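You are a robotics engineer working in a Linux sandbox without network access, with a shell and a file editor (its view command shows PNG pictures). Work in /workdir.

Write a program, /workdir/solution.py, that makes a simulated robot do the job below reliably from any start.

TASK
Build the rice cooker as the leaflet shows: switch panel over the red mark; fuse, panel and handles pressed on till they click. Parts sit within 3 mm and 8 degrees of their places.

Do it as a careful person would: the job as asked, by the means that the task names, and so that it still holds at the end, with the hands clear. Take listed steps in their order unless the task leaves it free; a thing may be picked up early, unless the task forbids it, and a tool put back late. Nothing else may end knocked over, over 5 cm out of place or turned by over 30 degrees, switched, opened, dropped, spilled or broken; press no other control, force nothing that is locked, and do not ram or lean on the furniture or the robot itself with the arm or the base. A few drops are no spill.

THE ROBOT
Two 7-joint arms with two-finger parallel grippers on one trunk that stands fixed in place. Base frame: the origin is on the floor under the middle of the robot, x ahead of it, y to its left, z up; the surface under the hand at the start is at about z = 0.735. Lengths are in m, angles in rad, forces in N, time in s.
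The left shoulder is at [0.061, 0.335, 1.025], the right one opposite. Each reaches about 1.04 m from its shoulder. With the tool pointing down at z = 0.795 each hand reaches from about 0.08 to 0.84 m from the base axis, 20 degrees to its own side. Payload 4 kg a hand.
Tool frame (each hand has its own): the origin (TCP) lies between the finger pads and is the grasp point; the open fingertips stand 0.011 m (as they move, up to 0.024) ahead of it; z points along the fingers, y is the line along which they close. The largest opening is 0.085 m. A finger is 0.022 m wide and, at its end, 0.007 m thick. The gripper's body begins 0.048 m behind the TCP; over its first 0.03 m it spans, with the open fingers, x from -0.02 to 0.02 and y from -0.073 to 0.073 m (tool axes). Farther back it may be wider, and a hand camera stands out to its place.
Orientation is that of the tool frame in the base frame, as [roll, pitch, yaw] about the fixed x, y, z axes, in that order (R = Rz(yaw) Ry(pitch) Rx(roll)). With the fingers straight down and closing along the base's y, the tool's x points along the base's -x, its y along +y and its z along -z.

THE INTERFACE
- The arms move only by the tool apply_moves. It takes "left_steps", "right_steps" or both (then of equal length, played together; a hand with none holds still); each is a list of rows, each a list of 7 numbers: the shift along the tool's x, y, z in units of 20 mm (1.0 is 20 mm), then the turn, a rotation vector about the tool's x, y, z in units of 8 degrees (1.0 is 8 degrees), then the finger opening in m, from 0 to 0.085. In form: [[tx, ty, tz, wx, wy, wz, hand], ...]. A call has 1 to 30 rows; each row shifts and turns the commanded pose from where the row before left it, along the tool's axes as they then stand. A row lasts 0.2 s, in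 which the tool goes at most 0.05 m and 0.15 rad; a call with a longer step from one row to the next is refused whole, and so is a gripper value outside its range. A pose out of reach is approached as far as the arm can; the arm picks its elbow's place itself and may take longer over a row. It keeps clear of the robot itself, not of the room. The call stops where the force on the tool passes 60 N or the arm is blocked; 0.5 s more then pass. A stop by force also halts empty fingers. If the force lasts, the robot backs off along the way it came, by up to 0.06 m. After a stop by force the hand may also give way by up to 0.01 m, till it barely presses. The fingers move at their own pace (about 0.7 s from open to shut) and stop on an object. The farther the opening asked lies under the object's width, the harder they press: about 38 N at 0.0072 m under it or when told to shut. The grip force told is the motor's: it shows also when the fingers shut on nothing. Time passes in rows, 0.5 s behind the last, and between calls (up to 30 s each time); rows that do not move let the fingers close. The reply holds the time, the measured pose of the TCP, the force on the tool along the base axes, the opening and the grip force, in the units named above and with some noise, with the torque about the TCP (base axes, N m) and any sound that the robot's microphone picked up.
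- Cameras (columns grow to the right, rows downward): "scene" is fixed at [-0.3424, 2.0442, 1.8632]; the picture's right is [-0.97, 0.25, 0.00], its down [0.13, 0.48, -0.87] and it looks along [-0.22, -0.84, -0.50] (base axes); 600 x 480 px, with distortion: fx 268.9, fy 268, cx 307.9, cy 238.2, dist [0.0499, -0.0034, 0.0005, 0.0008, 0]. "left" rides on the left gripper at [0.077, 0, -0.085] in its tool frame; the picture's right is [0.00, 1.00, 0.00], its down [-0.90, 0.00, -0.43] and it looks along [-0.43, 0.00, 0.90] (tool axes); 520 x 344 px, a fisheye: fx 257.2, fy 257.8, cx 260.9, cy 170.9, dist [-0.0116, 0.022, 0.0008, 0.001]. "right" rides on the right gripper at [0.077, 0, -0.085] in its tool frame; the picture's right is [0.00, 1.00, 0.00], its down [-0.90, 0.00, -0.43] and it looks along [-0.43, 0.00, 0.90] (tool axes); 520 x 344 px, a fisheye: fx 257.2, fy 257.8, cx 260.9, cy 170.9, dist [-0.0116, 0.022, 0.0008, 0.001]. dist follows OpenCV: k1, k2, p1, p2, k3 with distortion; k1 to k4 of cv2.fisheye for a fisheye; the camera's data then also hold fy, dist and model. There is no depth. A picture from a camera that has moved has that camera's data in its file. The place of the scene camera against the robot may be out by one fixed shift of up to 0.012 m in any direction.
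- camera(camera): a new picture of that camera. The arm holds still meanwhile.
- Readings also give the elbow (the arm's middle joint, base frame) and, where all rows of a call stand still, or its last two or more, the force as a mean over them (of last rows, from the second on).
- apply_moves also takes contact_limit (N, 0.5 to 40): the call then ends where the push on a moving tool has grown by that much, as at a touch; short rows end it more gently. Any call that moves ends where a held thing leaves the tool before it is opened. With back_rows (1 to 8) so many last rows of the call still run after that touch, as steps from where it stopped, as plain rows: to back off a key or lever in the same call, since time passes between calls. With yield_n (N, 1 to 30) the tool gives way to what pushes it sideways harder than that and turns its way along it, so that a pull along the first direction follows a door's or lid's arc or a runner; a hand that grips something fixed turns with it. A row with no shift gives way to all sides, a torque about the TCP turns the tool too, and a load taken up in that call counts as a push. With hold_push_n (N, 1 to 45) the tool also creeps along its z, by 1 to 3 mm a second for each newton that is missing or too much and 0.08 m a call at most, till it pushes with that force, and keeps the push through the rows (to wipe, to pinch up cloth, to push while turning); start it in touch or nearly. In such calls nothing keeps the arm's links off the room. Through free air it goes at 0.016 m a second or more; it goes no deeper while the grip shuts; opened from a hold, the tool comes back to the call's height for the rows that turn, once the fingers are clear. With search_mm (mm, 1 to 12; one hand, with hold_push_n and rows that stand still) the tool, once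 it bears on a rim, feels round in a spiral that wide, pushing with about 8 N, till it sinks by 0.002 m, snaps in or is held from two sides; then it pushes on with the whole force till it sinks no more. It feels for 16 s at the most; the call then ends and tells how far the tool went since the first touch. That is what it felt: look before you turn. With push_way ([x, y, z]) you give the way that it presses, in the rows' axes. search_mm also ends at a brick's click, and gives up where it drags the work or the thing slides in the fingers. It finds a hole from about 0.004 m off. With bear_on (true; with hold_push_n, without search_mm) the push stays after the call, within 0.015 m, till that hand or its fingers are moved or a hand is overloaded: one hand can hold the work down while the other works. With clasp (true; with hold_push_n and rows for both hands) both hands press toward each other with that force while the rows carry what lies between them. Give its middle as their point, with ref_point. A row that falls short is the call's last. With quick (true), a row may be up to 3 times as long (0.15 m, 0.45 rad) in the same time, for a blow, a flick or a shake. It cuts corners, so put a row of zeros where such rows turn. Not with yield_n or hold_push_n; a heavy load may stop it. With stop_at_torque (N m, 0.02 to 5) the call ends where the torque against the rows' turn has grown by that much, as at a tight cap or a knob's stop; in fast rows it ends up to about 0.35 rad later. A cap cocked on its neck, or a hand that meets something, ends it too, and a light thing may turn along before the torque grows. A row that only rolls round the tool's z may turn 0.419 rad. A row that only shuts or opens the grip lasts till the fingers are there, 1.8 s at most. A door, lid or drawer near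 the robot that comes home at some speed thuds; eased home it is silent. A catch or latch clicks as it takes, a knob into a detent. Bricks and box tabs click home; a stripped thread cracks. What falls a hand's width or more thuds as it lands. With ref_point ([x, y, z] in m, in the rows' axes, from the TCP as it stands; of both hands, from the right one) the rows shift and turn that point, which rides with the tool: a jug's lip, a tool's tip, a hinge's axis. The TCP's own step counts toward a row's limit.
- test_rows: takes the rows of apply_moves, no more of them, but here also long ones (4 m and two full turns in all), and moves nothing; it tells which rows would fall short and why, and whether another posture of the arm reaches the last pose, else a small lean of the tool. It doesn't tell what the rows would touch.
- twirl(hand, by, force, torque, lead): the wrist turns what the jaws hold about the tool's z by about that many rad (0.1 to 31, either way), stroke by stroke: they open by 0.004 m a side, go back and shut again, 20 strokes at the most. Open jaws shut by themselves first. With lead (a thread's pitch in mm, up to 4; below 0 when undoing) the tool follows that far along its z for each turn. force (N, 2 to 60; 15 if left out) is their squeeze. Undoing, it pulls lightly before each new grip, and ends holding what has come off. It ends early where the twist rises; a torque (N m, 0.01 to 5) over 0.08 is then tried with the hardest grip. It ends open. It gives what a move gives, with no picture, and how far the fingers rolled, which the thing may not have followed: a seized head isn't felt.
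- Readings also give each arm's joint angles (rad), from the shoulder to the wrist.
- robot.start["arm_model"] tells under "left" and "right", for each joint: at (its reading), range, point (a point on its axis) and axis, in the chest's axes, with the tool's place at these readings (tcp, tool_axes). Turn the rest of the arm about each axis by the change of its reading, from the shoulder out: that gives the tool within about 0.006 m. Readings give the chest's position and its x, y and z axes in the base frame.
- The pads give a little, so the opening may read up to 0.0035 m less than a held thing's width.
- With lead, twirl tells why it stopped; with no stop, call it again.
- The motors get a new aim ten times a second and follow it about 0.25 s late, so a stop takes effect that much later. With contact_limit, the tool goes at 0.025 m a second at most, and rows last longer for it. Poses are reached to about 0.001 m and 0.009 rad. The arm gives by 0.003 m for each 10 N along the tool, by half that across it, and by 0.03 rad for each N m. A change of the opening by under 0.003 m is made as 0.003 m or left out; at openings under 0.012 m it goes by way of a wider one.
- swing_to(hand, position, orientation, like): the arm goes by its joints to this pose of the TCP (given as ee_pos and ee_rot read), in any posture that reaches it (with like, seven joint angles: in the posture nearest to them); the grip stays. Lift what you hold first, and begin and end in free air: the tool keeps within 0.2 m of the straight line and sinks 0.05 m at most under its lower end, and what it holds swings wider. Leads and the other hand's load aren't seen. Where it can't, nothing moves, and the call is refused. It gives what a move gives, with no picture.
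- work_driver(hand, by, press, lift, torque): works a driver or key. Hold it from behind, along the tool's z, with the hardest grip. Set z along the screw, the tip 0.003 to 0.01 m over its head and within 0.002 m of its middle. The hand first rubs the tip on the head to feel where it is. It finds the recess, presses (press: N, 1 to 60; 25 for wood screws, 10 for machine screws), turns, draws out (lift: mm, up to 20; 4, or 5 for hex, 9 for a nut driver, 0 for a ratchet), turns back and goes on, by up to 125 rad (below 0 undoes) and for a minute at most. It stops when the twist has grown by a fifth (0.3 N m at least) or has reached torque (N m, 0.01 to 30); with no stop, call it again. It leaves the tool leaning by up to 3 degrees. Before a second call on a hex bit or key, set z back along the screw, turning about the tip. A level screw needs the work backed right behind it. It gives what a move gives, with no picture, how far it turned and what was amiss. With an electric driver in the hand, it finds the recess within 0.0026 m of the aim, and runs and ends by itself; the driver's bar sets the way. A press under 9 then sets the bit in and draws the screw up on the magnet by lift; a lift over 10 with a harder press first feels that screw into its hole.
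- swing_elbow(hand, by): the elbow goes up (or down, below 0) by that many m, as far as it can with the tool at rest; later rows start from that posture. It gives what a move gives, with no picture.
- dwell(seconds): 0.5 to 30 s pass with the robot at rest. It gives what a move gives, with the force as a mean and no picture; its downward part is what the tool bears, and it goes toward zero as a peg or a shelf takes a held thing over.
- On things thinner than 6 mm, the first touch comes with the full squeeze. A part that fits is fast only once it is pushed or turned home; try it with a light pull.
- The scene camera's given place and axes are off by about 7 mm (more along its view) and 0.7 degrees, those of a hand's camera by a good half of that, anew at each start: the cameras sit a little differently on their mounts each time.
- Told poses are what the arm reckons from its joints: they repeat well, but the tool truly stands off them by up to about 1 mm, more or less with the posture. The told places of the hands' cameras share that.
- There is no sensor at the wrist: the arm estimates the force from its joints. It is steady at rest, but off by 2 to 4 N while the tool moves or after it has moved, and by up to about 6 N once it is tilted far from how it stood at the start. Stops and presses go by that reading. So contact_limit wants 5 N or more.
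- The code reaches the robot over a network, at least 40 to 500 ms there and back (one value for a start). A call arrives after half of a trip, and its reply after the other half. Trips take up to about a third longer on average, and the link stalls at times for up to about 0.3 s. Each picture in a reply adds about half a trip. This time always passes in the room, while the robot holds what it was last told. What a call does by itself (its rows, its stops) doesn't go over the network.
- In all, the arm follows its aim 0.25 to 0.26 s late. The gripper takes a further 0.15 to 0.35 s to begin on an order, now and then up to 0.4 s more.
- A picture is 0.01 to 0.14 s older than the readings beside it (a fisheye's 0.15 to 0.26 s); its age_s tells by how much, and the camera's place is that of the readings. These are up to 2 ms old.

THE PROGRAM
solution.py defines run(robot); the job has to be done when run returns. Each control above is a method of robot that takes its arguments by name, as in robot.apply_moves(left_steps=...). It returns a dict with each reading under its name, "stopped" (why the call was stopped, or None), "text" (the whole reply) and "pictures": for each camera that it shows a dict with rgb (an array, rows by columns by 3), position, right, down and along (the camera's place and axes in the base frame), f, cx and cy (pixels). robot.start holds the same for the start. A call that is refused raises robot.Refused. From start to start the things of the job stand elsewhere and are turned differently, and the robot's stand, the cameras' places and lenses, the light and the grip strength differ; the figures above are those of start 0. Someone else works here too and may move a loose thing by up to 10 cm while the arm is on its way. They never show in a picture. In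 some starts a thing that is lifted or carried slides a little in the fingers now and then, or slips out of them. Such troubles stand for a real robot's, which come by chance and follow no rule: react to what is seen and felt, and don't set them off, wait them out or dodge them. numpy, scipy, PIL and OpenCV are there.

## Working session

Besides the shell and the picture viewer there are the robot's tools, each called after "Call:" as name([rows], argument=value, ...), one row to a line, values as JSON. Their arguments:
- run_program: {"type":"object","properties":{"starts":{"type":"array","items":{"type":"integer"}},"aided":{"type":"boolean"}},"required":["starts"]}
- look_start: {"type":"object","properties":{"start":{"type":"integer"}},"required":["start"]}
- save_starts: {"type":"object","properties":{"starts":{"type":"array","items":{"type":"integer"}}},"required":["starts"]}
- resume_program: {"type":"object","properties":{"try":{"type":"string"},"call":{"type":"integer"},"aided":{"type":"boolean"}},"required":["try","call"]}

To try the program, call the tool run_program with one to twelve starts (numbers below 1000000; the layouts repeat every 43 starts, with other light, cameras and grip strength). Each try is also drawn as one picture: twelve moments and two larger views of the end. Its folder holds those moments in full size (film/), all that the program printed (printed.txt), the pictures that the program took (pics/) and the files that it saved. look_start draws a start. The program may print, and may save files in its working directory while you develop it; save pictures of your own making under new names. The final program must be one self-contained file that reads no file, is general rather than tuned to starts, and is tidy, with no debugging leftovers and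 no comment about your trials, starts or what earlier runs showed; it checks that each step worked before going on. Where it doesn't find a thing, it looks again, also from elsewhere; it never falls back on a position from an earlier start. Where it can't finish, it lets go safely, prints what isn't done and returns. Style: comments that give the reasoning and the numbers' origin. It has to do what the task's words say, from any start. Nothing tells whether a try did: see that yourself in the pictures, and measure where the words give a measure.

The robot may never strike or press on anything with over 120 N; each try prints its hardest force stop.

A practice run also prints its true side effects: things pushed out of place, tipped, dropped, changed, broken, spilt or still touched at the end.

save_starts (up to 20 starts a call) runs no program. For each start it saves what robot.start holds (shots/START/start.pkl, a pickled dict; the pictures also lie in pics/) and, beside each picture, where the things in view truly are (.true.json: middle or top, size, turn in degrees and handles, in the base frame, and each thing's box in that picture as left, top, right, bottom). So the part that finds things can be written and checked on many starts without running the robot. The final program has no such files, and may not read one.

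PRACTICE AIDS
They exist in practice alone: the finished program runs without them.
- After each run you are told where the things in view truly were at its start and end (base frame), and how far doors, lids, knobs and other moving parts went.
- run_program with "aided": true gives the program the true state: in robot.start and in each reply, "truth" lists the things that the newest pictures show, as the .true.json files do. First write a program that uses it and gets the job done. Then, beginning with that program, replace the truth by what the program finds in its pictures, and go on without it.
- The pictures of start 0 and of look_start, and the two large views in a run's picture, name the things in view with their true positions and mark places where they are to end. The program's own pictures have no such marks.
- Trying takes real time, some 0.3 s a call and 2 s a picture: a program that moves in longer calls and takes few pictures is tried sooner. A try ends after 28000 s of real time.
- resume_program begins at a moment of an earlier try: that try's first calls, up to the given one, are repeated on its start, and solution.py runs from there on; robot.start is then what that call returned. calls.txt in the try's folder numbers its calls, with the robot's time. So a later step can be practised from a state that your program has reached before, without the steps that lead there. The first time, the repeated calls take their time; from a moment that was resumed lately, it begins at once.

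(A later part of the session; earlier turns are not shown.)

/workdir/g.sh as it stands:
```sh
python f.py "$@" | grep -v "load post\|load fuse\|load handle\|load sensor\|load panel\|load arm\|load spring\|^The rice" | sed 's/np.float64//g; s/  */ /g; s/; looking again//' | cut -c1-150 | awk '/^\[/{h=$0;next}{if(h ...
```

```bash
cd /workdir && grep -n "BASE" src/p1_shapes.py src/p0_head.py; cat src/p1_shapes.py | sed -n 150,330p
```

```text
src/p1_shapes.py:211:BASE = Kind(
src/p1_shapes.py:275:COUNTS = {SHELL: 1, BASE: 1, POT: 1, LID: 1, PLATE: 1,
src/p1_shapes.py:277:LARGE = [SHELL, BASE, POT, LID, PLATE]
src/p1_shapes.py:281:FLOORS = {BASE: 8 * MM, PLATE: 19 * MM}       # level faces on which a dropped part may come to lie
        self.core = cloud[self.distance(cloud) < -0.5 * MM][:80]

    def distance(self, points):
        return np.min([solid.distance(points) for solid in self.solids], axis=0)


ROUND = 24
RED, GREEN = 0, 1
ON_SIDE, ON_END = turn(np.pi / 2 * X), turn(np.pi / 2 * Y)
HEADINGS = range(0, 360, 15)
PIN_CIRCLE = [polar(42, angle) for angle in (90, 210, 330)]
SOCKET = polar(44, 30)
THERMOSTAT = polar(44, 150)
FRONT_BLADE, FRONT_LEDGE = 91.8, 6      # radius of the blade, height of the ledge under it
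SIDE_BLADE, SIDE_LEDGE = 95, 68


def pinch(x, y, degrees, width, cost=0):
    return Pinch(np.array([x, y, 0]) * MM, np.array([*polar(1, degrees), 0]), width * MM, cost)


def across(width):
    """Pinches through the axis of a round part."""
    return [pinch(0, 0, angle, width) for angle in HEADINGS if angle < 180]


def on_wall(inner, outer):
    """Pinches with one finger on either side of a ring."""
    return [pinch(*polar((inner + outer) / 2, angle), angle, outer - inner) for angle in HEADINGS]


def under_flange(wall, flange, overhang, width, lean):
    """Pinches on a flanged rim. Upright pads would touch the flange alone, and the pot would
    swing about it; so they lean until the outer fingertip props the wall below."""
    pinches = []
    for angle in HEADINGS:
        out = np.array([*polar(1, angle), 0])
        direction = np.cos(lean * DEG) * out - np.sin(lean * DEG) * Z
        tip = wall * out + (flange - overhang / np.tan(lean * DEG)) * Z - width / 2 * direction
        pinches.append(Pinch(tip * MM, direction, width * MM, 0))
    return pinches


def patch(xs, ys, zs):
    return np.array(list(itertools.product(xs, ys, zs))) * MM


def block(name, length, width, height, colour, folds, **more):
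    """Pinches through the middle, and 5 mm off it to keep the fingers farther from something.
    The edges are rounded, so they show 0.3 mm within the box."""
    box = Box((-length / 2, length / 2), (-width / 2, width / 2), (0, height))
    seen = Box(*np.add(box.spans, (0.3, -0.3)))
    pinches = [Pinch((height / 2 * Z + offset) * MM, axis, size * MM, 0.3 * offset.any())
               for axis, size in ((X, length), (Y, width), (Z, height))
               for offset in (0 * X, *(5 * np.eye(3)), *(-5 * np.eye(3))) if offset @ axis == 0]
    return Kind(name, [box], [seen.edges()], colour, folds, pinches, **more)


# All sizes were triangulated from close pictures of the parts.
# The base's red mark, the shell's front ledge and the switch arm's bar point along -y.
SOCKET_BOX = Box((SOCKET[0] - 16.4, SOCKET[0] + 16.4), (SOCKET[1] - 9.4, SOCKET[1] + 9.4), (8, 14))
BASE = Kind(
    "base",
    [Tube(81, (0, 8)), Tube(81, (8, 16), 72), Tube(76.5, (16, 26), 72), Tube(4.8, (8, 26)),
     Tube(8, (8, 18.7), at=THERMOSTAT), *[Tube(3, (8, 18), at=pin) for pin in PIN_CIRCLE],
     SOCKET_BOX,
     Box((-9.5, -5.5), (-62, -50), (8, 18)), Box((5.5, 9.5), (-62, -50), (8, 18))],
    [circle(72.1, 25.9, polarity=-1), circle(72, 8.8, polarity=1), circle(81, 15.9),
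     circle(3.6, 26, polarity=1), circle(8, 18.7, THERMOSTAT, 1),
     *[circle(2.2, 18, pin, 1) for pin in PIN_CIRCLE], SOCKET_BOX.top(1)],
    "dark", 1, across(9.6), bite=13)
POST_TUBE = Tube(7.6, (0, 22), 3.3)
POST = Kind("ceramic post", [POST_TUBE], [POST_TUBE.edges(), circle(3.4, 20.7)], "pale", ROUND,
            across(15.2), bite=15, flanked=[POST_TUBE], flips=True, rests=[ON_SIDE])
LETTERS = patch(range(-10, 11), (-1.5, 0, 1.5), [16])
FUSE = block("thermal fuse", 26, 12, 16, "orange", 2, bite=8, rests=[ON_SIDE, ON_END],
             marks=[Mark(Z, LETTERS, LETTERS, RED, 0.17, 3 * MM)])
LEVER = Kind(
    "switch arm", [Tube(11, (0, 8), 5.5), Box((-4.5, 4.5), (-67, -9), (0, 8))],
    [circle(11, 8), circle(6.3, 8, polarity=-1), line((-4.5, -12, 8), (-4.5, -67, 8)),
     line((4.5, -67, 8), (4.5, -12, 8)), line((-4.5, -67, 8), (4.5, -67, 8))],
    "pale", 1, [pinch(0, -28, 0, 9), pinch(0, -42, 0, 9, 1), pinch(0, -55, 0, 9, 2),
                *[pinch(0, 0, angle, 22, 2.5) for angle in (0, 15, -15)]], bite=6)
SPRING_TUBE = Tube(8, (0, 12), 6)
SPRING = Kind("sensor spring", [SPRING_TUBE], [circle(8.05, z, polarity=1) for z in (1, 11.3)],
              "gold", ROUND, across(16), bite=9, flanked=[SPRING_TUBE], flips=True, rests=[ON_SIDE])
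# A flat pad, 22 mm wide, meets the plate's bore 8.3 mm from its middle.
PLATE = Kind(
    "heating plate", [Tube(60, (11, 19), 13.8), *[Tube(3, (0, 11), at=pin) for pin in PIN_CIRCLE]],
    [circle(60.2, 19.3), circle(60, 11), circle(13.8, 18.3), *[circle(4.2, 19, pin) for pin in PIN_CIRCLE]],
    "pale", 3, on_wall(8.3, 60), bite=9, spare=8)
SENSOR_TUBE = Tube(12.4, (0, 16))
DOT = Mark(Z, patch((-6, 6), (-6, 6), [16]), patch((-1, 1), (-1, 1), [16]), GREEN, 0.3, 7 * MM)
DOT_AREA = patch(range(-4, 5, 2), range(-4, 5, 2), [16])
SENSOR = Kind("pot sensor", [SENSOR_TUBE], [SENSOR_TUBE.edges(), circle(3.8, 16, polarity=-1)], "pale",
              ROUND, across(24.8), bite=9, flanked=[SENSOR_TUBE], rests=[ON_SIDE], marks=[DOT])
SHELL_TUBE = Tube(81, (0, 100), 77)
LEDGES = [Box((-20.5, 20.5), (-100, -80), (0, FRONT_LEDGE)),
          *[Box((80 * s, 102 * s), (-15.3, 15.3), (SIDE_LEDGE - 4, SIDE_LEDGE)) for s in (-1, 1)]]
BLADES = [Box((-10, 10), (-FRONT_BLADE - 2, -FRONT_BLADE + 2), (FRONT_LEDGE, 20.6)),
          *[Box((x - 2.2, x + 2.2), (-10, 10), (SIDE_LEDGE, 78.6)) for x in (-SIDE_BLADE, SIDE_BLADE)]]
SHELL = Kind(
    "shell", [SHELL_TUBE, *LEDGES, *BLADES],
    [circle(81, 100, polarity=1), circle(77, 99.7, polarity=-1), circle(81, 0), circle(77, 1),
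     *[box.top(-1) for box in LEDGES], *[box.top(1) for box in BLADES]],
    "pale", 1, on_wall(76.2, 81), bite=20, spare=20, flanked=[SHELL_TUBE])
LAMPS = Mark(-Y, patch((-12, -10, 10, 12), [-8], (46, 48)), patch((-19, -2, 2, 19), [-8], (46, 48)),
             GREEN, 0.4, 8 * MM)
# Seen at a slant, the slot's lit wall is as bright as the face; only a strip of it is dark.
SLOT = Mark(-Z, patch((-19, -17, 17, 19), [0], [0]), patch((-7, -3, 3, 7), [0], [0]),
            RED, 0.24, 8 * MM, 0, np.arange(-3, 4) * MM)
PANEL = block("switch panel", 46, 16, 56, "red", 1, bite=20, rests=[ON_SIDE, ON_END], marks=[LAMPS, SLOT])
HANDLE = block("side handle", 46, 22, 17, "dark", 2, bite=11, rests=[ON_SIDE, ON_END], marks=[SLOT])
POT_TUBE = Tube(71.8, (7, 88), 68.7)
POT = Kind(
    "inner pot", [POT_TUBE, Tube(77, (86, 89.4), 70), Tube(69, (0, 10))],
    [circle(76.8, 89.4, polarity=1), circle(68.8, 88, polarity=-1), circle(72, 8), circle(68.9, 9.9)],
    "dark", ROUND, under_flange(71.8, 86, 4.3, 8.4, 25), spare=24, release=11, flanked=[POT_TUBE])
KNOB_TUBE = Tube(15, (31, 42))
LID = Kind(
    "lid", [Tube(66, (0, 8)), Tube(78, (8, 10.6)), Tube(55, (10, 17)), Tube(30, (17, 22)),
            Tube(7, (22, 31)), KNOB_TUBE],
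    [circle(78, 10.2), circle(15.2, 42)], "pale", ROUND, across(30), bite=12, spare=16,
    flanked=[KNOB_TUBE])

COUNTS = {SHELL: 1, BASE: 1, POT: 1, LID: 1, PLATE: 1,
          PANEL: 1, FUSE: 1, LEVER: 1, HANDLE: 2, SENSOR: 1, SPRING: 1, POST: 3}
LARGE = [SHELL, BASE, POT, LID, PLATE]
# Where the shut fingers push the parts that have play in their seats: the radius of the face (a
# wall from inside, the knob from outside) and a height so low that the part slides and does not tip.
SHOVES = {SHELL: (77 * MM, 68 * MM), POT: (68.7 * MM, 57 * MM), LID: (-15 * MM, 32 * MM)}
FLOORS = {BASE: 8 * MM, PLATE: 19 * MM}       # level faces on which a dropped part may come to lie


def obstacle(name, *solids):
    return Kind(name, solids, [solid.edges() for solid in solids], None, 1)


# The furniture keeps its place around the middle of the blue mat (x ahead, y to the left).
MAT_HALF = np.array([185, 350]) * MM
WALL = obstacle("wall", Box((-700, 700), (-500, -385), (-100, 900)))
NEXT_PLACE = obstacle("parts of the next workplace", Box((-160, 400), (400, 1000), (0, 18)),
                      Box((-160, 400), (432, 1000), (0, 70)), Tube(95, (0, 45), at=(85, 476)))
LEAFLET = obstacle("leaflet", Box((0, 60), (-215, 215), (0, 340)))
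LEAFLET_ON_MAT = frame((178 * MM, 0, 0), turn(37 * DEG * Y))
IDLE_HAND = obstacle("other hand", Tube(105, (-30, 400)))
# The bright brims of pot and lid are easily taken for the shell's rim in their shadow,
# so they count as hiding what lies within 5 mm of them.
BRIMS = {POT: obstacle("brim", Tube(82, (88, 89), 73)), LID: obstacle("brim", Tube(82, (9, 10), 73))}


class Thing:
    """A part or a piece of furniture. Once it is mounted, it goes along with its host."""

    def __init__(self, kind, pose):
        self.kind, self.host, self.step = kind, None, None
        self.pose = pose
        self.faces_known = not kind.marks

    @property
    def pose(self):
        return self.host.pose @ self._pose if self.host else self._pose

    @pose.setter
    def pose(self, pose):
        self._pose = inverse(self.host.pose) @ pose if self.host else pose

    @property
    def middle(self):
        return carry(self.pose, self.kind.middle)

    def distance(self, points):
        return self.kind.distance(carry(inverse(self.pose), points))

    def hit(self, eye, rays):
        eye, rays = carry(inverse(self.pose), eye), rays @ self.pose[:3, :3]
        enter, leave = slab(self.kind.low, self.kind.high, eye, rays)
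        near, length = enter.max(1) < leave.min(1), np.full(len(rays), np.inf)
        if near.any():
            length[near] = np.min([solid.hit(eye, rays[near]) for solid in self.kind.solids], axis=0)
        return length
```

```bash
cd /workdir && sed -i 's/"dark", 1, across(9.6), bite=13)/"dark", 1, across(9.6), bite=15)/' src/p1_shapes.py && rm -rf src_035 && cp -r src src_035 && sh b.sh && echo ok
```

```text
ok
```

Call:
run_program(starts=[30,31,32,33,34,35])

```text
start 30: the program ran to its end; ended at 1532 s after 763 calls; force stops 0; side effects: none; picture: runs/036_start30/film.png
truly, at the start (base frame, m): rice cooker base middle [0.628, -0.088, 0.748], turned -88.0 degrees; ceramic post middle [0.477, 0.026, 0.746], turned 109.0 degrees; ceramic post middle [0.405, -0.096, 0.746], turned 71.0 degrees; ceramic post middle [0.758, -0.198, 0.746], turned 149.0 degrees; switch arm middle [0.413, -0.184, 0.739], turned -172.0 degrees; sensor spring middle [0.596, -0.225, 0.741], turned -3.0 degrees; heating plate middle [0.368, 0.079, 0.745], turned -67.0 degrees; pot sensor middle [0.544, 0.066, 0.743], turned 35.0 degrees; rice cooker shell middle [0.679, 0.158, 0.785], turned -94.0 degrees; inner pot middle [0.692, -0.384, 0.78], turned -88.0 degrees; rice cooker lid middle [0.469, -0.375, 0.756], turned 137.0 degrees; thermal fuse middle [0.764, -0.106, 0.741], turned -173.0 degrees; switch panel middle [0.494, -0.183, 0.743], turned -155.0 degrees; side handle middle [0.5, -0.109, 0.744], turned -78.0 degrees; side handle middle [0.698, -0.219, 0.744], turned 72.0 degrees; steel thumb nut middle [0.48, 0.313, 0.741], turned -90.0 degrees
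truly, at the end (base frame, m): rice cooker base middle [0.629, -0.088, 0.748], turned -87.0 degrees; heating plate middle [0.629, -0.087, 0.764], turned -87.0 degrees; pot sensor middle [0.629, -0.088, 0.771], turned 40.0 degrees; rice cooker shell middle [0.62, -0.088, 0.801], turned -87.0 degrees; inner pot middle [0.629, -0.087, 0.818], turned -85.0 degrees; rice cooker lid middle [0.629, -0.087, 0.877], turned 131.0 degrees; switch panel middle [0.537, -0.092, 0.787], turned -87.0 degrees; side handle middle [0.624, 0.007, 0.83], turned -87.0 degrees; side handle middle [0.633, -0.182, 0.83], turned 93.0 degrees; motor end bell middle [0.525, 0.393, 0.754], turned 0.0 degrees; motor stator middle [0.525, 0.478, 0.753], turned 0.0 degrees; front fan guard middle [0.7, 0.371, 0.754], turned 0.0 degrees; motor rotor middle [0.755, 0.508, 0.8], turned -90.0 degrees; guard cap middle [0.755, 0.581, 0.742], turned -90.0 degrees
end 763 1532 left 0

start 31: the program ran to its end; ended at 1383 s after 744 calls; force stops 0; side effects: none; picture: runs/036_start31/film.png
truly, at the start (base frame, m): rice cooker base middle [0.634, -0.075, 0.748], turned -90.0 degrees; ceramic post middle [0.449, 0.045, 0.746], turned -25.0 degrees; ceramic post middle [0.382, -0.005, 0.746], turned 176.0 degrees; ceramic post middle [0.422, -0.003, 0.746], turned 8.0 degrees; switch arm middle [0.354, -0.134, 0.739], turned -122.0 degrees; sensor spring middle [0.76, -0.104, 0.741], turned 158.0 degrees; heating plate middle [0.431, 0.188, 0.745], turned 24.0 degrees; pot sensor middle [0.758, -0.185, 0.743], turned 157.0 degrees; rice cooker shell middle [0.673, 0.145, 0.785], turned -94.0 degrees; inner pot middle [0.693, -0.334, 0.78], turned -89.0 degrees; rice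 cooker lid middle [0.501, -0.349, 0.756], turned -1.0 degrees; thermal fuse middle [0.758, -0.042, 0.743], turned -106.0 degrees; switch panel middle [0.495, -0.125, 0.743], turned -38.0 degrees; side handle middle [0.523, 0.012, 0.744], turned -2.0 degrees; side handle middle [0.522, -0.23, 0.744], turned 174.0 degrees; steel thumb nut middle [0.48, 0.313, 0.741], turned -90.0 degrees
truly, at the end (base frame, m): rice cooker base middle [0.635, -0.075, 0.748], turned -90.0 degrees; heating plate middle [0.635, -0.074, 0.764], turned 31.0 degrees; rice cooker shell middle [0.626, -0.075, 0.801], turned -89.0 degrees; inner pot middle [0.635, -0.074, 0.818], turned -88.0 degrees; rice cooker lid middle [0.635, -0.075, 0.877], turned 0.0 degrees; switch panel middle [0.544, -0.076, 0.787], turned -89.0 degrees; motor end bell middle [0.525, 0.393, 0.754], turned 0.0 degrees; motor stator middle [0.525, 0.478, 0.753], turned 0.0 degrees; steel thumb nut middle [0.48, 0.313, 0.741], turned -90.0 degrees; steel thumb nut middle [0.535, 0.313, 0.741], turned -90.0 degrees; front fan guard middle [0.7, 0.371, 0.754], turned 0.0 degrees; motor rotor middle [0.755, 0.508, 0.8], turned -90.0 degrees; guard cap middle [0.755, 0.581, 0.742], turned -90.0 degrees
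end 744 1383 left 0

start 32: the program ran to its end; ended at 1627 s after 824 calls; force stops 0; side effects: none; picture: runs/036_start32/film.png
truly, at the start (base frame, m): rice cooker base middle [0.697, -0.194, 0.748], turned -90.0 degrees; ceramic post middle [0.524, -0.288, 0.746], turned 123.0 degrees; ceramic post middle [0.545, -0.248, 0.746], turned -114.0 degrees; ceramic post middle [0.557, -0.285, 0.746], turned -89.0 degrees; switch arm middle [0.429, -0.255, 0.739], turned -17.0 degrees; heating plate middle [0.514, 0.061, 0.745], turned 162.0 degrees; pot sensor middle [0.734, -0.309, 0.743], turned -5.0 degrees; rice cooker shell middle [0.721, 0.028, 0.785], turned -101.0 degrees; inner pot middle [0.757, -0.447, 0.78], turned -90.0 degrees; rice cooker lid middle [0.568, -0.482, 0.756], turned -93.0 degrees; thermal fuse middle [0.455, -0.183, 0.741], turned -121.0 degrees; switch panel middle [0.807, -0.318, 0.743], turned 88.0 degrees; side handle middle [0.561, -0.148, 0.744], turned -63.0 degrees; side handle middle [0.582, -0.337, 0.744], turned 7.0 degrees; steel thumb nut middle [0.53, 0.213, 0.741], turned -90.0 degrees; steel thumb nut middle [0.585, 0.213, 0.741], turned -90.0 degrees
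truly, at the end (base frame, m): rice cooker base middle [0.697, -0.194, 0.748], turned -90.0 degrees; rice cooker shell middle [0.69, -0.194, 0.801], turned -90.0 degrees; inner pot middle [0.699, -0.194, 0.818], turned -90.0 degrees; rice cooker lid middle [0.699, -0.194, 0.877], turned -93.0 degrees; switch panel middle [0.607, -0.193, 0.787], turned -90.0 degrees; side handle middle [0.699, -0.099, 0.83], turned -90.0 degrees; side handle middle [0.699, -0.288, 0.83], turned 89.0 degrees; motor end bell middle [0.575, 0.293, 0.754], turned 0.0 degrees; motor stator middle [0.575, 0.378, 0.753], turned 0.0 degrees; steel thumb nut middle [0.585, 0.213, 0.741], turned -90.0 degrees; front fan guard middle [0.75, 0.271, 0.754], turned 0.0 degrees; motor rotor middle [0.805, 0.408, 0.8], turned -90.0 degrees; guard cap middle [0.805, 0.481, 0.742], turned -90.0 degrees
end 824 1627 left 0

start 33: the program ran to its end; ended at 1180 s after 692 calls; force stops 0; side effects: none; picture: runs/036_start33/film.png
truly, at the start (base frame, m): rice cooker base middle [0.651, -0.086, 0.748], turned -94.0 degrees; ceramic post middle [0.458, -0.049, 0.746], turned -49.0 degrees; ceramic post middle [0.763, -0.009, 0.746], turned -122.0 degrees; switch arm middle [0.45, -0.227, 0.739], turned -36.0 degrees; sensor spring middle [0.661, -0.253, 0.741], turned -129.0 degrees; heating plate middle [0.559, 0.114, 0.745], turned 141.0 degrees; pot sensor middle [0.789, -0.234, 0.743], turned -125.0 degrees; rice cooker shell middle [0.751, 0.13, 0.785], turned -90.0 degrees; inner pot middle [0.757, -0.365, 0.78], turned -94.0 degrees; rice cooker lid middle [0.526, -0.398, 0.756], turned -140.0 degrees; thermal fuse middle [0.731, -0.222, 0.741], turned -163.0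 degrees; switch panel middle [0.571, -0.233, 0.743], turned -171.0 degrees; side handle middle [0.506, -0.15, 0.744], turned -118.0 degrees; side handle middle [0.516, -0.05, 0.744], turned -123.0 degrees; steel thumb nut middle [0.53, 0.313, 0.741], turned -90.0 degrees; steel thumb nut middle [0.585, 0.313, 0.741], turned -90.0 degrees
truly, at the end (base frame, m): rice cooker base middle [0.652, -0.086, 0.748], turned -94.0 degrees; rice cooker shell middle [0.642, -0.085, 0.801], turned -94.0 degrees; inner pot middle [0.651, -0.086, 0.818], turned -97.0 degrees; rice cooker lid middle [0.652, -0.086, 0.877], turned -144.0 degrees; switch panel middle [0.56, -0.079, 0.787], turned -94.0 degrees; side handle middle [0.658, 0.009, 0.83], turned 86.0 degrees; motor end bell middle [0.575, 0.393, 0.754], turned 0.0 degrees; motor stator middle [0.575, 0.478, 0.753], turned 0.0 degrees; front fan guard middle [0.75, 0.371, 0.754], turned 0.0 degrees; motor rotor middle [0.805, 0.508, 0.8], turned -90.0 degrees; guard cap middle [0.805, 0.581, 0.742], turned -90.0 degrees
end 692 1180 left 0

start 34: the program ran to its end; ended at 1282 s after 679 calls; force stops 0; side effects: none; picture: runs/036_start34/film.png
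truly, at the start (base frame, m): rice cooker base middle [0.614, -0.118, 0.748], turned -95.0 degrees; ceramic post middle [0.462, 0.09, 0.746], turned 117.0 degrees; ceramic post middle [0.65, -0.247, 0.746], turned 55.0 degrees; ceramic post middle [0.509, 0.053, 0.746], turned -149.0 degrees; switch arm middle [0.467, -0.203, 0.739], turned 79.0 degrees; sensor spring middle [0.737, -0.196, 0.741], turned 5.0 degrees; heating plate middle [0.364, 0.096, 0.745], turned -100.0 degrees; pot sensor middle [0.746, -0.119, 0.743], turned 67.0 degrees; rice cooker shell middle [0.688, 0.146, 0.785], turned -88.0 degrees; inner pot middle [0.696, -0.365, 0.78], turned -78.0 degrees; rice cooker lid middle [0.482, -0.351, 0.756], turned -61.0 degrees; thermal fuse middle [0.774, -0.015, 0.743], turned -85.0 degrees; switch panel middle [0.468, -0.073, 0.743], turned -3.0 degrees; side handle middle [0.461, -0.144, 0.744], turned -52.0 degrees; side handle middle [0.391, -0.064, 0.744], turned -112.0 degrees; steel thumb nut middle [0.535, 0.313, 0.741], turned -90.0 degrees
truly, at the end (base frame, m): rice cooker base middle [0.615, -0.118, 0.748], turned -95.0 degrees; heating plate middle [0.616, -0.117, 0.764], turned -95.0 degrees; rice cooker shell middle [0.606, -0.117, 0.801], turned -96.0 degrees; inner pot middle [0.616, -0.118, 0.818], turned -84.0 degrees; rice cooker lid middle [0.616, -0.118, 0.877], turned -67.0 degrees; switch panel middle [0.525, -0.107, 0.787], turned -96.0 degrees; side handle middle [0.605, -0.212, 0.83], turned -97.0 degrees; motor end bell middle [0.525, 0.393, 0.754], turned 0.0 degrees; motor stator middle [0.525, 0.478, 0.753], turned 0.0 degrees; front fan guard middle [0.7, 0.371, 0.754], turned 0.0 degrees; motor rotor middle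 [0.755, 0.508, 0.8], turned -90.0 degrees; guard cap middle [0.755, 0.581, 0.742], turned -90.0 degrees
end 679 1282 left 0

start 35: the program ran to its end; ended at 1410 s after 691 calls; force stops 0; side effects: none; picture: runs/036_start35/film.png
truly, at the start (base frame, m): rice cooker base middle [0.619, -0.088, 0.748], turned -87.0 degrees; ceramic post middle [0.506, -0.197, 0.746], turned -71.0 degrees; ceramic post middle [0.403, -0.208, 0.746], turned -91.0 degrees; ceramic post middle [0.466, -0.219, 0.746], turned -25.0 degrees; switch arm middle [0.446, -0.127, 0.739], turned -127.0 degrees; sensor spring middle [0.692, -0.202, 0.741], turned -21.0 degrees; heating plate middle [0.496, 0.094, 0.745], turned -110.0 degrees; pot sensor middle [0.75, -0.208, 0.743], turned 81.0 degrees; rice cooker shell middle [0.701, 0.13, 0.785], turned -90.0 degrees; inner pot middle [0.703, -0.374, 0.78], turned -82.0 degrees; rice cooker lid middle [0.495, -0.397, 0.756], turned -61.0 degrees; thermal fuse middle [0.471, 0.224, 0.741], turned 40.0 degrees; switch panel middle [0.614, -0.235, 0.743], turned 165.0 degrees; side handle middle [0.375, 0.123, 0.744], turned -63.0 degrees; side handle middle [0.37, -0.054, 0.744], turned -17.0 degrees; steel thumb nut middle [0.535, 0.313, 0.741], turned -90.0 degrees
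truly, at the end (base frame, m): rice cooker base middle [0.62, -0.088, 0.748], turned -86.0 degrees; heating plate middle [0.621, -0.087, 0.764], turned -86.0 degrees; rice cooker shell middle [0.611, -0.088, 0.801], turned -86.0 degrees; inner pot middle [0.62, -0.088, 0.818], turned -78.0 degrees; rice cooker lid middle [0.62, -0.087, 0.877], turned -57.0 degrees; switch panel middle [0.529, -0.094, 0.787], turned -86.0 degrees; side handle middle [0.614, 0.007, 0.83], turned -86.0 degrees; motor end bell middle [0.525, 0.393, 0.754], turned 0.0 degrees; motor stator middle [0.525, 0.478, 0.753], turned 0.0 degrees; steel thumb nut middle [0.48, 0.313, 0.741], turned -90.0 degrees; steel thumb nut middle [0.535, 0.313, 0.741], turned -90.0 degrees; front fan guard middle [0.7, 0.371, 0.754], turned 0.0 degrees; motor rotor middle [0.755, 0.508, 0.8], turned -90.0 degrees; guard cap middle [0.755, 0.581, 0.742], turned -90.0 degrees
end 691 1410 left 0
```

```bash
cd /workdir && cat f.py; sh g.sh 036 | grep -v "^ centre" | head -150
```

```text
import sys,re,glob
# odd lines of a run's logs
for a in sys.argv[1:]:
  run,_,st=a.partition(':')
  for d in sorted(glob.glob(f'/workdir/runs/{int(run):03d}_start{st or "*"}')):
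    print('=====',d.split('/')[-1]); head=None; tb=False
    for l in open(d+'/dev.txt'):
        l=l.rstrip(); show=False
        if l.startswith('['): head=l; continue
        if l.startswith('Traceback'): tb=True
        if tb:
            if l and not l.startswith(' ') and 'Traceback' not in l: print(l[:200])
            continue
        m=re.match(r'\s+\[\d+\] (\w+) (\w+) ([\d.]+)/(\d+) d\[([^\]]*)\] r\[([^\]]*)\]',l)
        if m:
            d3=[abs(float(x)) for x in m[5].split()]; r3=[abs(float(x)) for x in m[6].split()]
            show=float(m[3])<(.4 if m[2]=='spring' else .53) or int(m[4])<25 or max(d3)>(3.5 if m[1]=='loose' else 2.4 if m[1]!='seat' else 1.6) or max(r3)>4
        elif l.startswith('  lower'): show=not -1.5<float(l.split()[1])<3.4
        elif l.startswith('  check'): show=bool(re.search(r' 0\.[0-3]',l))
        elif l.startswith('   still'): show=bool(re.search(r'\[ *0\.[0-4]',l))
        elif l.startswith('  push clear'): show=True
        elif l.startswith('  push'): show=int(l.split()[1])>=27
        elif l.startswith("  faces"): show="z agree 1.0" not in l or "False" in l
        elif l.startswith('    mark') or "{'heard': 'snap'}" in l: show=False
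        else: show=True
        if show:
            if head: print(head[:130]); head=None
            print(l[:230])
===== 036_start30
[74] t=174 ceramic post SEAT right w15 [405. -96. 746.] h90 l0 -> [ 609. -125. 743.] h92 l0
 faces True None
[108] t=238 thermal fuse down left w26 [ 763. -106. 741.] h96 l50 -> [480. -5. 735.] h30 l40
 [134] loose fuse 0.95/60 d[0.4 0.4 0. ] r[0. 0. 4.6]
 [142] loose fuse 1.00/60 d[0.4 0.3 0. ] r[ 0. 0. -4.9]
 faces True None
[142] t=308 thermal fuse SEAT right w12 [481. -4. 743.] h120 l0 -> [ 652. -125. 743.] h92 l0
 lower 5.9 True
 slide 0
 trial [0. 0.]
[234] t=500 heating plate SEAT right w52 [369. 78. 744.] h98 l0 -> [629. -87. 755.] h78 l0
 faces True None
[267] t=560 pot sensor SEAT right w25 [544. 67. 743.] h165 l0 -> [629. -87. 768.] h168 l0
 faces True None
 faces True None
 faces True None
[354] t=726 shell SEAT left w5 [689. 158. 785.] h-169 l0 -> [629. -87. 751.] h-162 l0
[389] t=794 side handle SEAT right w46 [ 698. -219. 743.] h-108 l14 -> [ 633. -183. 821.] h-88 l14
 faces True None
[438] t=888 side handle SEAT left w46 [361. -5. 743.] h-78 l0 -> [624. 8. 821.] h-87 l0
the fingers did not close on the side handle
 still side handle [ 0.03 486. ]
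 search side handle [(0.96, 426, -77, 743, 0), (0.59, 693, -93, 766, 90), (0.54, 429, -77, 746, 90), (0.53, 563, -41, 754, 90)]
 found side handle 0.96 [426. -77. 743.] [0. 0. 1.]
 faces True None
[496] t=1019 side handle SEAT left w46 [426. -76. 743.] h-81 l0 -> [624. 8. 821.] h-87 l0
[540] t=1104 switch panel down right w46 [ 494. -183. 743.] h-65 l45 -> [360. -5. 735.] h-60 l45
 faces True None
[571] t=1164 switch panel SEAT right w46 [359. -4. 763.] h-60 l7 -> [537. -93. 759.] h3 l7
 shove right 0
[642] t=1299 inner pot SEAT right w8 [ 691. -383. 780.] h-135 l25 -> [629. -88. 780.] h-132 l25
 shove right 0
 shove right 0
[725] t=1457 lid SEAT right w30 [ 470. -374. 756.] h-96 l0 -> [628. -87. 856.] h-102 l0
===== 036_start31
[70] t=160 ceramic post SEAT right w15 [382. -5. 746.] h90 l0 -> [ 613. -111. 743.] h90 l0
 faces True None
[189] t=383 heating plate SEAT right w52 [431. 187. 744.] h39 l0 -> [635. -75. 755.] h45 l0
 faces True None
[223] t=455 pot sensor SEAT right w25 [ 758. -186. 743.] h-150 l7 -> [635. -75. 768.] h-150 l7
the fingers did not close on the pot sensor
 search pot sensor [(0.79, 702, -168, 743, 0), (0.39, 704, -167, 747, 90), (0.24, 450, -129, 747, 90), (0.24, 693, -156, 747, 90)]
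 found pot sensor 0.79 [ 702. -168. 743.] [0. 0. 1.]
 faces True None
[264] t=525 pot sensor SEAT right w25 [ 701. -167. 743.] h90 l0 -> [635. -75. 768.] h91 l0
 faces True None
 faces True None
 faces False None
 faces False None
 faces True None
[349] t=679 shell SEAT left w5 [682. 144. 785.] h101 l0 -> [635. -75. 751.] h106 l0
 [360] load shell 0.90/276 d[-0.6 0.4 2.9] r[-0.5 0. -0.7]
[384] t=740 side handle SEAT right w46 [ 523. -230. 743.] h-7 l0 -> [ 637. -172. 821.] h-89 l0
[425] t=812 side handle SEAT left w46 [523. 12. 743.] h-2 l0 -> [633. 20. 821.] h-89 l0
[471] t=904 switch panel down left w46 [ 495. -125. 743.] h52 l0 -> [377. 12. 743.] h52 l0
 faces True None
[502] t=965 switch panel down left w46 [360. -11. 743.] h-128 l35 -> [360. -10. 735.] h-120 l55
 faces True None
[533] t=1019 switch panel SEAT left w46 [358. -12. 763.] h61 l7 -> [543. -77. 759.] h1 l7
[584] t=1110 inner pot SEAT right w8 [ 693. -333. 780.] h-135 l25 -> [635. -75. 780.] h-134 l25
 [599] load pot 0.85/193 d[-0.1 -3.5 2.3] r[ 3. -0.1 -0. ]
 shove right 0
[644] t=1213 lid SEAT right w30 [ 501. -348. 756.] h-90 l0 -> [635. -75. 856.] h-89 l0
 shove right 0
 shove right 0
 shove right 0
===== 036_start32
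[72] t=161 ceramic post SEAT right w15 [ 523. -288. 746.] h150 l0 -> [ 676. -230. 743.] h150 l0
 faces True None
[106] t=220 thermal fuse down left w26 [ 454. -183. 741.] h-31 l45 -> [410. -45. 735.] h-120 l45
 faces True None
[219] t=455 heating plate SEAT right w52 [514. 61. 744.] h12 l0 -> [ 697. -194. 755.] h0 l0
 faces True None
[252] t=523 pot sensor SEAT right w25 [ 733. -308. 743.] h-120 l0 -> [ 698. -194. 768.] h-121 l0
 faces True None
 faces True None
 faces True None
[347] t=709 shell SEAT right w5 [730. 27. 785.] h109 l0 -> [ 697. -194. 751.] h119 l0
[381] t=772 side handle SEAT right w46 [ 582. -337. 743.] h-173 l0 -> [ 696. -291. 821.] h-91 l0
[422] t=849 side handle SEAT right w46 [ 561. -148. 743.] h-63 l0 -> [699. -99. 821.] h-91 l0
[463] t=924 switch panel down right w46 [ 806. -317. 743.] h178 l7 -> [595. -29. 743.] h-122 l7
 faces False None
 faces True None
[502] t=998 switch panel down left w46 [611. -4. 743.] h-121 l40 -> [610. -5. 735.] h-150 l50
 [510] loose panel 0.01/94 d[11.7 -3.7 0. ] r[-0. 0. 11.5]
the switch panel is not where it was
 still switch panel [ 0.01 511. ]
 search switch panel [(0.9, 565, 60, 743, 90), (0.31, 552, 67, 758, 90), (0.28, 567, 46, 763, 0), (0.26, 613, -186, 787, 0)]
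 found switch panel 0.90 [565. 60. 743.] [0. 1. 0.]
 faces True None
[554] t=1117 switch panel down left w46 [566. 59. 743.] h64 l45 -> [590. 35. 735.] h60 l45
 faces True None
[586] t=1180 switch panel SEAT right w46 [588. 34. 763.] h-119 l7 -> [ 606. -194. 759.] h-1 l7
 shove right 0
 [656] host shell 0.76/339 d[0.5 3.4 0. ] r[ 0. 0. -0.4]
 shove right 0
[683] t=1362 inner pot SEAT right w8 [411. -6. 780.] h-105 l25 -> [ 698. -195. 780.] h-105 l25
 [698] load pot 0.96/203 d[ 0.1 -2.6 2.5] r[ 2.2 -0.1 -0. ]
[721] t=1437 lid SEAT right w30 [ 568. -481. 756.] h-90 l0 -> [ 699. -194. 856.] h-90 l0
 shove right 0
 shove right 0
 shove right 0
===== 036_start33
[72] t=154 ceramic post SEAT right w15 [458. -49. 746.] h75 l0 -> [ 629. -121. 743.] h71 l0
 faces True None
[106] t=203 thermal fuse down right w26 [ 730. -222. 741.] h109 l50 -> [410. -5. 735.] h120 l40
 faces True None
[214] t=374 heating plate SEAT right w52 [559. 113. 744.] h171 l0 -> [653. -86. 755.] h176 l0
 lower 8.3 True
 [234] apply_moves stopped in row 4 (right hand): the held thing left the tool; the commanded pose is now the measured one {'open': (0.0853, 0.0443)}
the heating plate has slipped out of the fingers
 [256] still base 0.38/3227 d[-0.7 0.8 0. ] r[ 0. 0. -0.5]
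 search heating plate [(0.81, 652, -86, 764, 0), (0.81, 652, -86, 764, 0), (0.17, 791, -232, 744, 0)]
 found heating plate 0.81 [652. -86. 764.] [0. 0. 1.]
 faces True None
[272] t=486 pot sensor SEAT right w25 [ 790. -235. 743.] h135 l14 -> [653. -85. 768.] h131 l14
 faces True None
 faces True None
 faces True None
[340] t=607 shell SEAT left w5 [759. 130. 785.] h-135 l0 -> [652. -86. 751.] h-139 l0
 [369] host shell 0.92/246 d[2.7 0.5 0. ] r[ 0. 0. -0.]
[375] t=660 side handle SEAT right w46 [ 507. -151. 743.] h62 l0 -> [ 647. -181. 821.] h86 l0
[416] t=720 side handle SEAT left w46 [516. -50. 743.] h-123 l21 -> [659. 9. 821.] h86 l21
 lower 7.2 True
 slide 2
 trial [0. 0.]
[466] t=814 switch panel down right w46 [ 570. -233. 743.] h-82 l0 -> [414. -33. 743.] h-82 l0
 faces False None
 faces False None
 faces True None
[511] t=892 switch panel down right w46 [409. -4. 743.] h98 l35 -> [410. -5. 735.] h120 l55
 faces True None
[543] t=946 switch panel SEAT right w46 [410. -4. 763.] h-61 l7 -> [562. -81. 759.] h-4 l7
 shove right 0
[615] t=1054 inner pot SEAT right w8 [ 756. -365. 780.] h-135 l25 -> [653. -86. 780.] h-139 l25
 lower -2.2 False
[653] t=1118 lid SEAT right w30 [ 527. -397. 756.] h-90 l0 -> [652. -86. 856.] h-94 l0
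===== 036_start34
[71] t=156 ceramic post SEAT right w15 [461. 90. 746.] h90 l0 -> [ 590. -152. 743.] h85 l0
 faces True None
[180] t=361 heating plate SEAT right w52 [363. 96. 744.] h-25 l0 -> [ 615. -118. 755.] h-20 l0
 faces True None
[213] t=424 pot sensor SEAT right w25 [ 746. -118. 743.] h30 l7 -> [ 615. -118. 768.] h25 l7
 faces True None
 faces True None
 faces False None
 faces False None
 faces True None
[295] t=577 shell SEAT left w5 [696. 147. 785.] h-89 l0 -> [ 615. -117. 751.] h-96 l0
```

View /workdir/runs/036_start31/film.png

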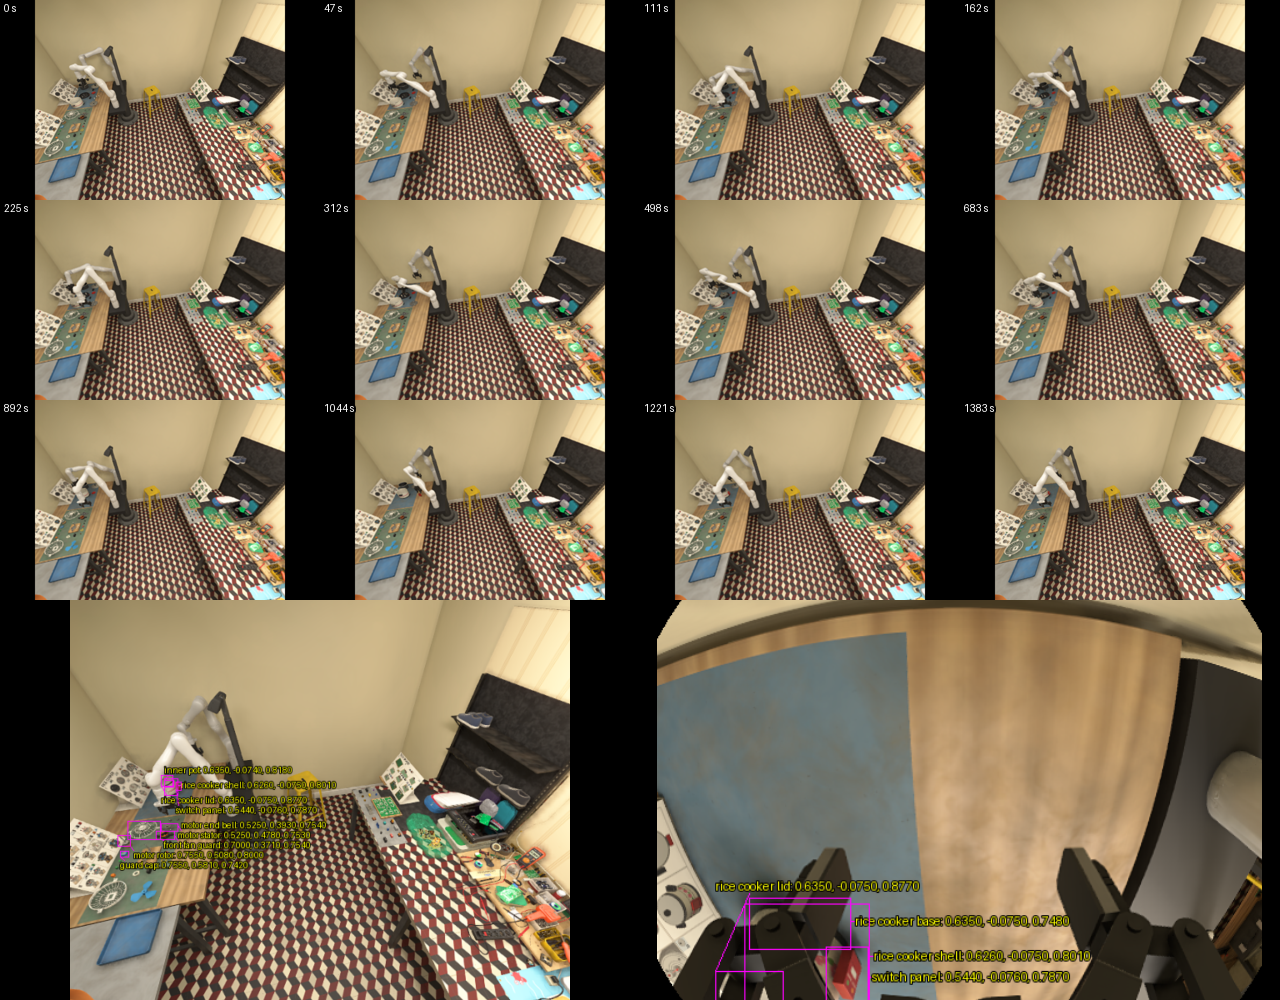

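```bash
cd /workdir && sh g.sh 036:34 036:35 | grep -v "^ centre\|faces True" | tail -32; cat src/dev.py; ls runs/036_start31 runs/036_start31/pics | head -30; ls runs/036_start31/pics | wc -l
```

```text
[331] t=643 side handle SEAT right w46 [ 460. -144. 743.] h-51 l0 -> [ 607. -212. 821.] h-95 l0
 lower 7.0 True
 slide 1
 trial [0. 0.]
[378] t=726 side handle SEAT left w46 [391. -63. 743.] h-112 l0 -> [624. -23. 821.] h-95 l0
[423] t=809 switch panel down left w56 [468. -73. 743.] h-3 l0 -> [375. 19. 743.] h-33 l0
 faces False None
 faces False None
[474] t=914 switch panel down left w46 [361. -5. 743.] h-122 l35 -> [360. -5. 735.] h-120 l55
[507] t=976 switch panel SEAT left w46 [359. -6. 763.] h60 l7 -> [ 522. -107. 759.] h-7 l7
 shove right 0
[580] t=1106 inner pot SEAT right w8 [ 695. -363. 780.] h-135 l25 -> [ 615. -118. 780.] h-141 l25
 [596] load pot 0.89/191 d[ 0.2 -3.7 3. ] r[ 3.2 -0. 0. ]
 shove right 0
[641] t=1212 lid SEAT right w30 [ 482. -349. 756.] h-90 l0 -> [ 615. -118. 856.] h-96 l0
===== 036_start35
[69] t=165 ceramic post SEAT right w15 [ 403. -207. 746.] h45 l7 -> [ 600. -125. 743.] h49 l7
[103] t=226 thermal fuse down right w26 [470. 225. 741.] h130 l40 -> [380. 35. 735.] h120 l50
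[221] t=469 heating plate SEAT right w52 [496. 94. 744.] h100 l0 -> [619. -87. 755.] h123 l0
[253] t=525 pot sensor SEAT right w25 [ 750. -206. 743.] h150 l7 -> [619. -87. 768.] h154 l7
[318] t=654 shell SEAT left w5 [709. 131. 785.] h-90 l0 -> [619. -87. 751.] h-87 l0
[376] t=771 side handle SEAT right w46 [370. -53. 743.] h163 l0 -> [ 625. -182. 821.] h94 l0
[418] t=847 side handle SEAT right w46 [375. 124. 743.] h-62 l0 -> [612. 8. 821.] h-86 l0
[465] t=946 switch panel down right w56 [ 420. -184. 743.] h75 l7 -> [387. 2. 743.] h105 l7
 faces False None
 faces False None
[511] t=1043 switch panel down left w46 [362. -5. 743.] h15 l35 -> [360. -5. 735.] h30 l55
[542] t=1112 switch panel SEAT left w46 [358. -6. 763.] h30 l7 -> [527. -93. 759.] h4 l7
[595] t=1216 inner pot SEAT right w8 [ 702. -373. 780.] h-135 l25 -> [619. -88. 780.] h-131 l25
 [610] load pot 0.75/186 d[ 0.5 -9.7 6.9] r[7.8 0.4 0. ]
[633] t=1298 lid SEAT right w30 [ 495. -395. 756.] h-90 l0 -> [619. -87. 856.] h-86 l0
 shove right 0


# ================================================================ development hooks (not in the final file)
import pickle, traceback, time
LOG = []
NOTES = []
NAMES = {'rice cooker base': BASE, 'ceramic post': POST, 'switch arm': LEVER, 'sensor spring': SPRING,
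         'heating plate': PLATE, 'pot sensor': SENSOR, 'rice cooker shell': SHELL, 'inner pot': POT,
         'rice cooker lid': LID, 'thermal fuse': FUSE, 'switch panel': PANEL, 'side handle': HANDLE}


class Spy:
    def __init__(self, robot):
        self._robot, self.start, self.Refused = robot, robot.start, robot.Refused
        self.calls = 0
        self.last = robot.start
        self.now = robot.start.get("time_s", 0)
        self.truth = robot.start.get("truth") or []
        LOG.append(("start", {}, robot.start))

    def __getattr__(self, name):
        def call(**kw):
            reply = getattr(self._robot, name)(**kw)
            self.calls += 1
            self.last = reply
            self.now = reply.get("time_s", self.now)
            if name == "camera":
                self.truth = reply.get("truth") or []
            LOG.append((name, kw, reply))
            extra = {k: v for k, v in reply.items() if k not in KNOWN and not k.startswith(("left", "right", "chest", "stopped in"))}
            why = reply.get("stopped") or ""
            if why and "changed by as much" not in why:
                extra["open"] = reply.get("left_opening"), reply.get("right_opening")
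            if "changed by as much as was asked" in why:
                why = ""
            if extra or why:
                print(f"    [{self.calls}] {name}", why, extra or "")
            return reply
        return call


KNOWN = {"head pan, tilt", "stops so far", "stopped", "text", "time_s", "truth", "pictures", "taken"}


def against_truth(thing, axes=np.eye(3)):
    kind = thing.kind
    centre = carry(thing.pose, (kind.low + kind.high) / 2)
    same = [t for t in SPY.truth if NAMES.get(t["name"]) is kind]
    if not same:
        return ""
    t = min(same, key=lambda t: np.linalg.norm(t["centre"] - centre))
    return f"| t-e {np.round((t['centre'] - centre) @ axes / MM, 1)} tilt {t['tilt']}"


def faces_truth(thing):
    for t in SPY.truth:
        if NAMES.get(t["name"]) is thing.kind:
            axes = turn(t["yaw"] * DEG * Z) @ turn(t["tilt"] * DEG * X)
            return f"z agree {axes[:, 2] @ thing.pose[:3, 2]:.1f} y agree {axes[:, 1] @ thing.pose[:3, 1]:.1f}"


def found_note(thing, share):
    if JOB.rounds > 1 or share < 0.6:
        print(f"  found {thing.kind.name} {share:.2f}", np.round(thing.middle / MM), np.round(thing.pose[2, :3]))


def note(tag, thing, fit, before, shot, axes=np.eye(3)):
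    move = (thing.middle - carry(before, thing.kind.middle)) @ axes / MM
    twist = turn_vector(thing.pose[:3, :3] @ before[:3, :3].T) @ axes / DEG
    print(f"  [{SPY.calls}] {tag} {thing.kind.name.split()[-1]} {fit.share:.2f}/{fit.count} d{np.round(move, 1)} r{np.round(twist, 1)}",
          against_truth(thing, axes))
    NOTES.append((SPY.calls, tag, thing.kind.name, thing.pose, before, shot.eye.error,
                  [(t.kind.name, t.pose) for t in JOB.bench.things if t is not thing], shot.eye.gain, tuple(fit)))


def tell(move, final):
    thing = move.thing
    pick, put = thing.pose @ move.grip.pose, move.goal @ move.grip.pose
    (h0, l0), (h1, l1) = heading_and_lean(pick), heading_and_lean(put)
    print(f"[{SPY.calls}] t={SPY.now:.0f} {thing.kind.name} {'SEAT' if final else 'down'} {move.hand.side} w{move.grip.width / MM:.0f}",
          np.round(thing.middle / MM), f"h{h0 / DEG:.0f} l{np.linalg.norm(l0) / DEG:.0f} ->", np.round(move.goal[:3, 3] / MM),
          f"h{h1 / DEG:.0f} l{np.linalg.norm(l1) / DEG:.0f}")


SNAPS = {}
RESUME = None


def snapshot(job, step):
    things = job.bench.things
    SNAPS[SPY.calls] = dict(
        step=[s is step for s in STEPS].index(True), mat=job.bench.mat, start={k: v for k, v in FIRST.items() if k != "truth"}, rounds=job.rounds,
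        things=[(t.kind.name, t.pose, things.index(t.host) if t.host else None, STEPS.index(t.step) if t.step else None, t.faces_known) for t in things],
        hands=[(h.aim, h.asked, h.eye.error, h.eye.gain, h.pose, h.angles, h.opening) for h in job.hands])


def restore(robot, snap):
    global JOB, FIRST
    FIRST = robot.start = snap["start"]
    job = Job(robot)
    kinds = {k.name: k for k in COUNTS}
    job.bench.furnish(snap["mat"])
    job.rounds = snap["rounds"]
    job.bench.things[:] = [Thing(kinds[t[0]], t[1]) for t in snap["things"]]
    for kind in (BASE, SHELL, None):
      for thing, (_, pose, host, step, known) in zip(job.bench.things, snap["things"]):
        if kind in (None, thing.kind):
            thing.host = None if host is None else job.bench.things[host]
            thing.pose, thing.step, thing.faces_known = pose, None if step is None else STEPS[step], known
    for h, values in zip(job.hands, snap["hands"]):
        h.aim, h.asked, h.eye.error, h.eye.gain, h.pose, h.angles, h.opening = values
    return job, STEPS[snap["step"]:]


def experiment(job, steps):
    job.build((Trouble,))
    job.withdraw((Trouble,))


_run = run
_init = Job.__init__


def _new_init(self, robot):
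    global JOB
    JOB = self
    _init(self, robot)


Job.__init__ = _new_init


def run(robot):
    global SPY
    global FIRST
    SPY = Spy(robot)
    FIRST = robot.start
    np.set_printoptions(precision=4, suppress=True, linewidth=200)
    import builtins
    out = open("dev.txt", "w")
    real = builtins.print
    globals()["print"] = lambda *a, **k: (real(*a, **k, file=out), out.flush())
    try:
        if RESUME:
            SPY.calls = RESUME[1]
            experiment(*restore(SPY, pickle.load(open(f"/workdir/runs/{RESUME[0]}/snaps.pkl", "rb"))[RESUME[1]]))
        else:
            _run(SPY)
    except Exception:
        print(traceback.format_exc())
        real(traceback.format_exc()[-200:])
    real("end", SPY.calls, round(SPY.now), "left", len(JOB.steps_left()))
    with open("log.pkl", "wb") as f:
        pickle.dump(LOG, f)
    with open("notes.pkl", "wb") as f:
        pickle.dump(NOTES, f)
    with open("snaps.pkl", "wb") as f:
        pickle.dump(SNAPS, f)
runs/036_start31:
calls.txt
dev.txt
film
film.png
log.pkl
notes.pkl
pics
printed.txt
snaps.pkl
solution.py

runs/036_start31/pics:
000_left.json
000_left.png
000_right.json
000_right.png
000_scene.json
000_scene.png
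008_right.json
008_right.png
010_right.json
010_right.png
013_right.json
013_right.png
015_right.json
015_right.png
019_left.json
019_left.png
021_left.json
376
```

```bash
cd /workdir && sed -n 170,215p runs/036_start31/calls.txt | cut -c1-200; cat runs/036_start31/pics/008_right.json; cat runs/036_start31/printed.txt; cat mont.py
```

```text
170 350.6 s apply_moves
171 350.8 s camera
172 352.4 s apply_moves
173 355.4 s apply_moves
174 356.9 s apply_moves
175 359.2 s apply_moves
176 359.4 s camera
177 360.6 s apply_moves
178 362.0 s apply_moves
179 362.9 s apply_moves
180 364.3 s apply_moves
181 364.5 s camera
182 366.3 s apply_moves
183 372.0 s apply_moves
184 373.5 s apply_moves
185 375.8 s apply_moves
186 377.8 s apply_moves
187 378.0 s camera
188 381.3 s swing_elbow
189 382.9 s swing_elbow
190 384.8 s apply_moves
191 391.5 s apply_moves
192 395.6 s apply_moves
193 395.9 s camera
194 396.9 s apply_moves
195 397.9 s apply_moves
196 401.2 s apply_moves
197 402.5 s apply_moves
198 402.7 s camera
199 404.4 s apply_moves
200 407.3 s apply_moves
201 409.5 s apply_moves
202 411.7 s apply_moves
203 411.9 s camera
204 413.6 s apply_moves
205 420.4 s apply_moves
206 424.1 s apply_moves
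207 425.2 s apply_moves
208 426.6 s apply_moves
209 426.8 s camera
210 428.7 s apply_moves
211 434.0 s apply_moves
212 435.0 s apply_moves
213 436.4 s apply_moves
214 438.7 s apply_moves
215 440.4 s apply_moves
{"position": [0.4751, -0.3769, 1.0591], "right": [-1.0, -0.0033, -0.0023], "down": [-0.0039, 0.9033, 0.4289], "along": [0.0007, 0.4289, -0.9033], "f": 257.2, "cx": 260.9, "cy": 170.9, "fy": 257.8, "dist": [-0.0116, 0.022, 0.0008, 0.001], "model": "fisheye", "age_s": 0.218}end 744 1383 left 0
import sys, cv2, numpy as np
def mont(ims, cols, scale=1):
    ims=[cv2.resize(i,None,fx=scale,fy=scale,interpolation=cv2.INTER_CUBIC) if scale!=1 else i for i in ims]
    h=max(i.shape[0] for i in ims); w=max(i.shape[1] for i in ims)
    rows=(len(ims)+cols-1)//cols
    out=np.zeros((rows*h,cols*w,3),np.uint8)
    for k,i in enumerate(ims):
        r,c=divmod(k,cols); out[r*h:r*h+i.shape[0],c*w:c*w+i.shape[1]]=i
    return out
if __name__=='__main__':
    out=sys.argv[1]; cols=int(sys.argv[2]); sc=float(sys.argv[3])
    cv2.imwrite(out,mont([cv2.imread(f) for f in sys.argv[4:]],cols,sc))
```

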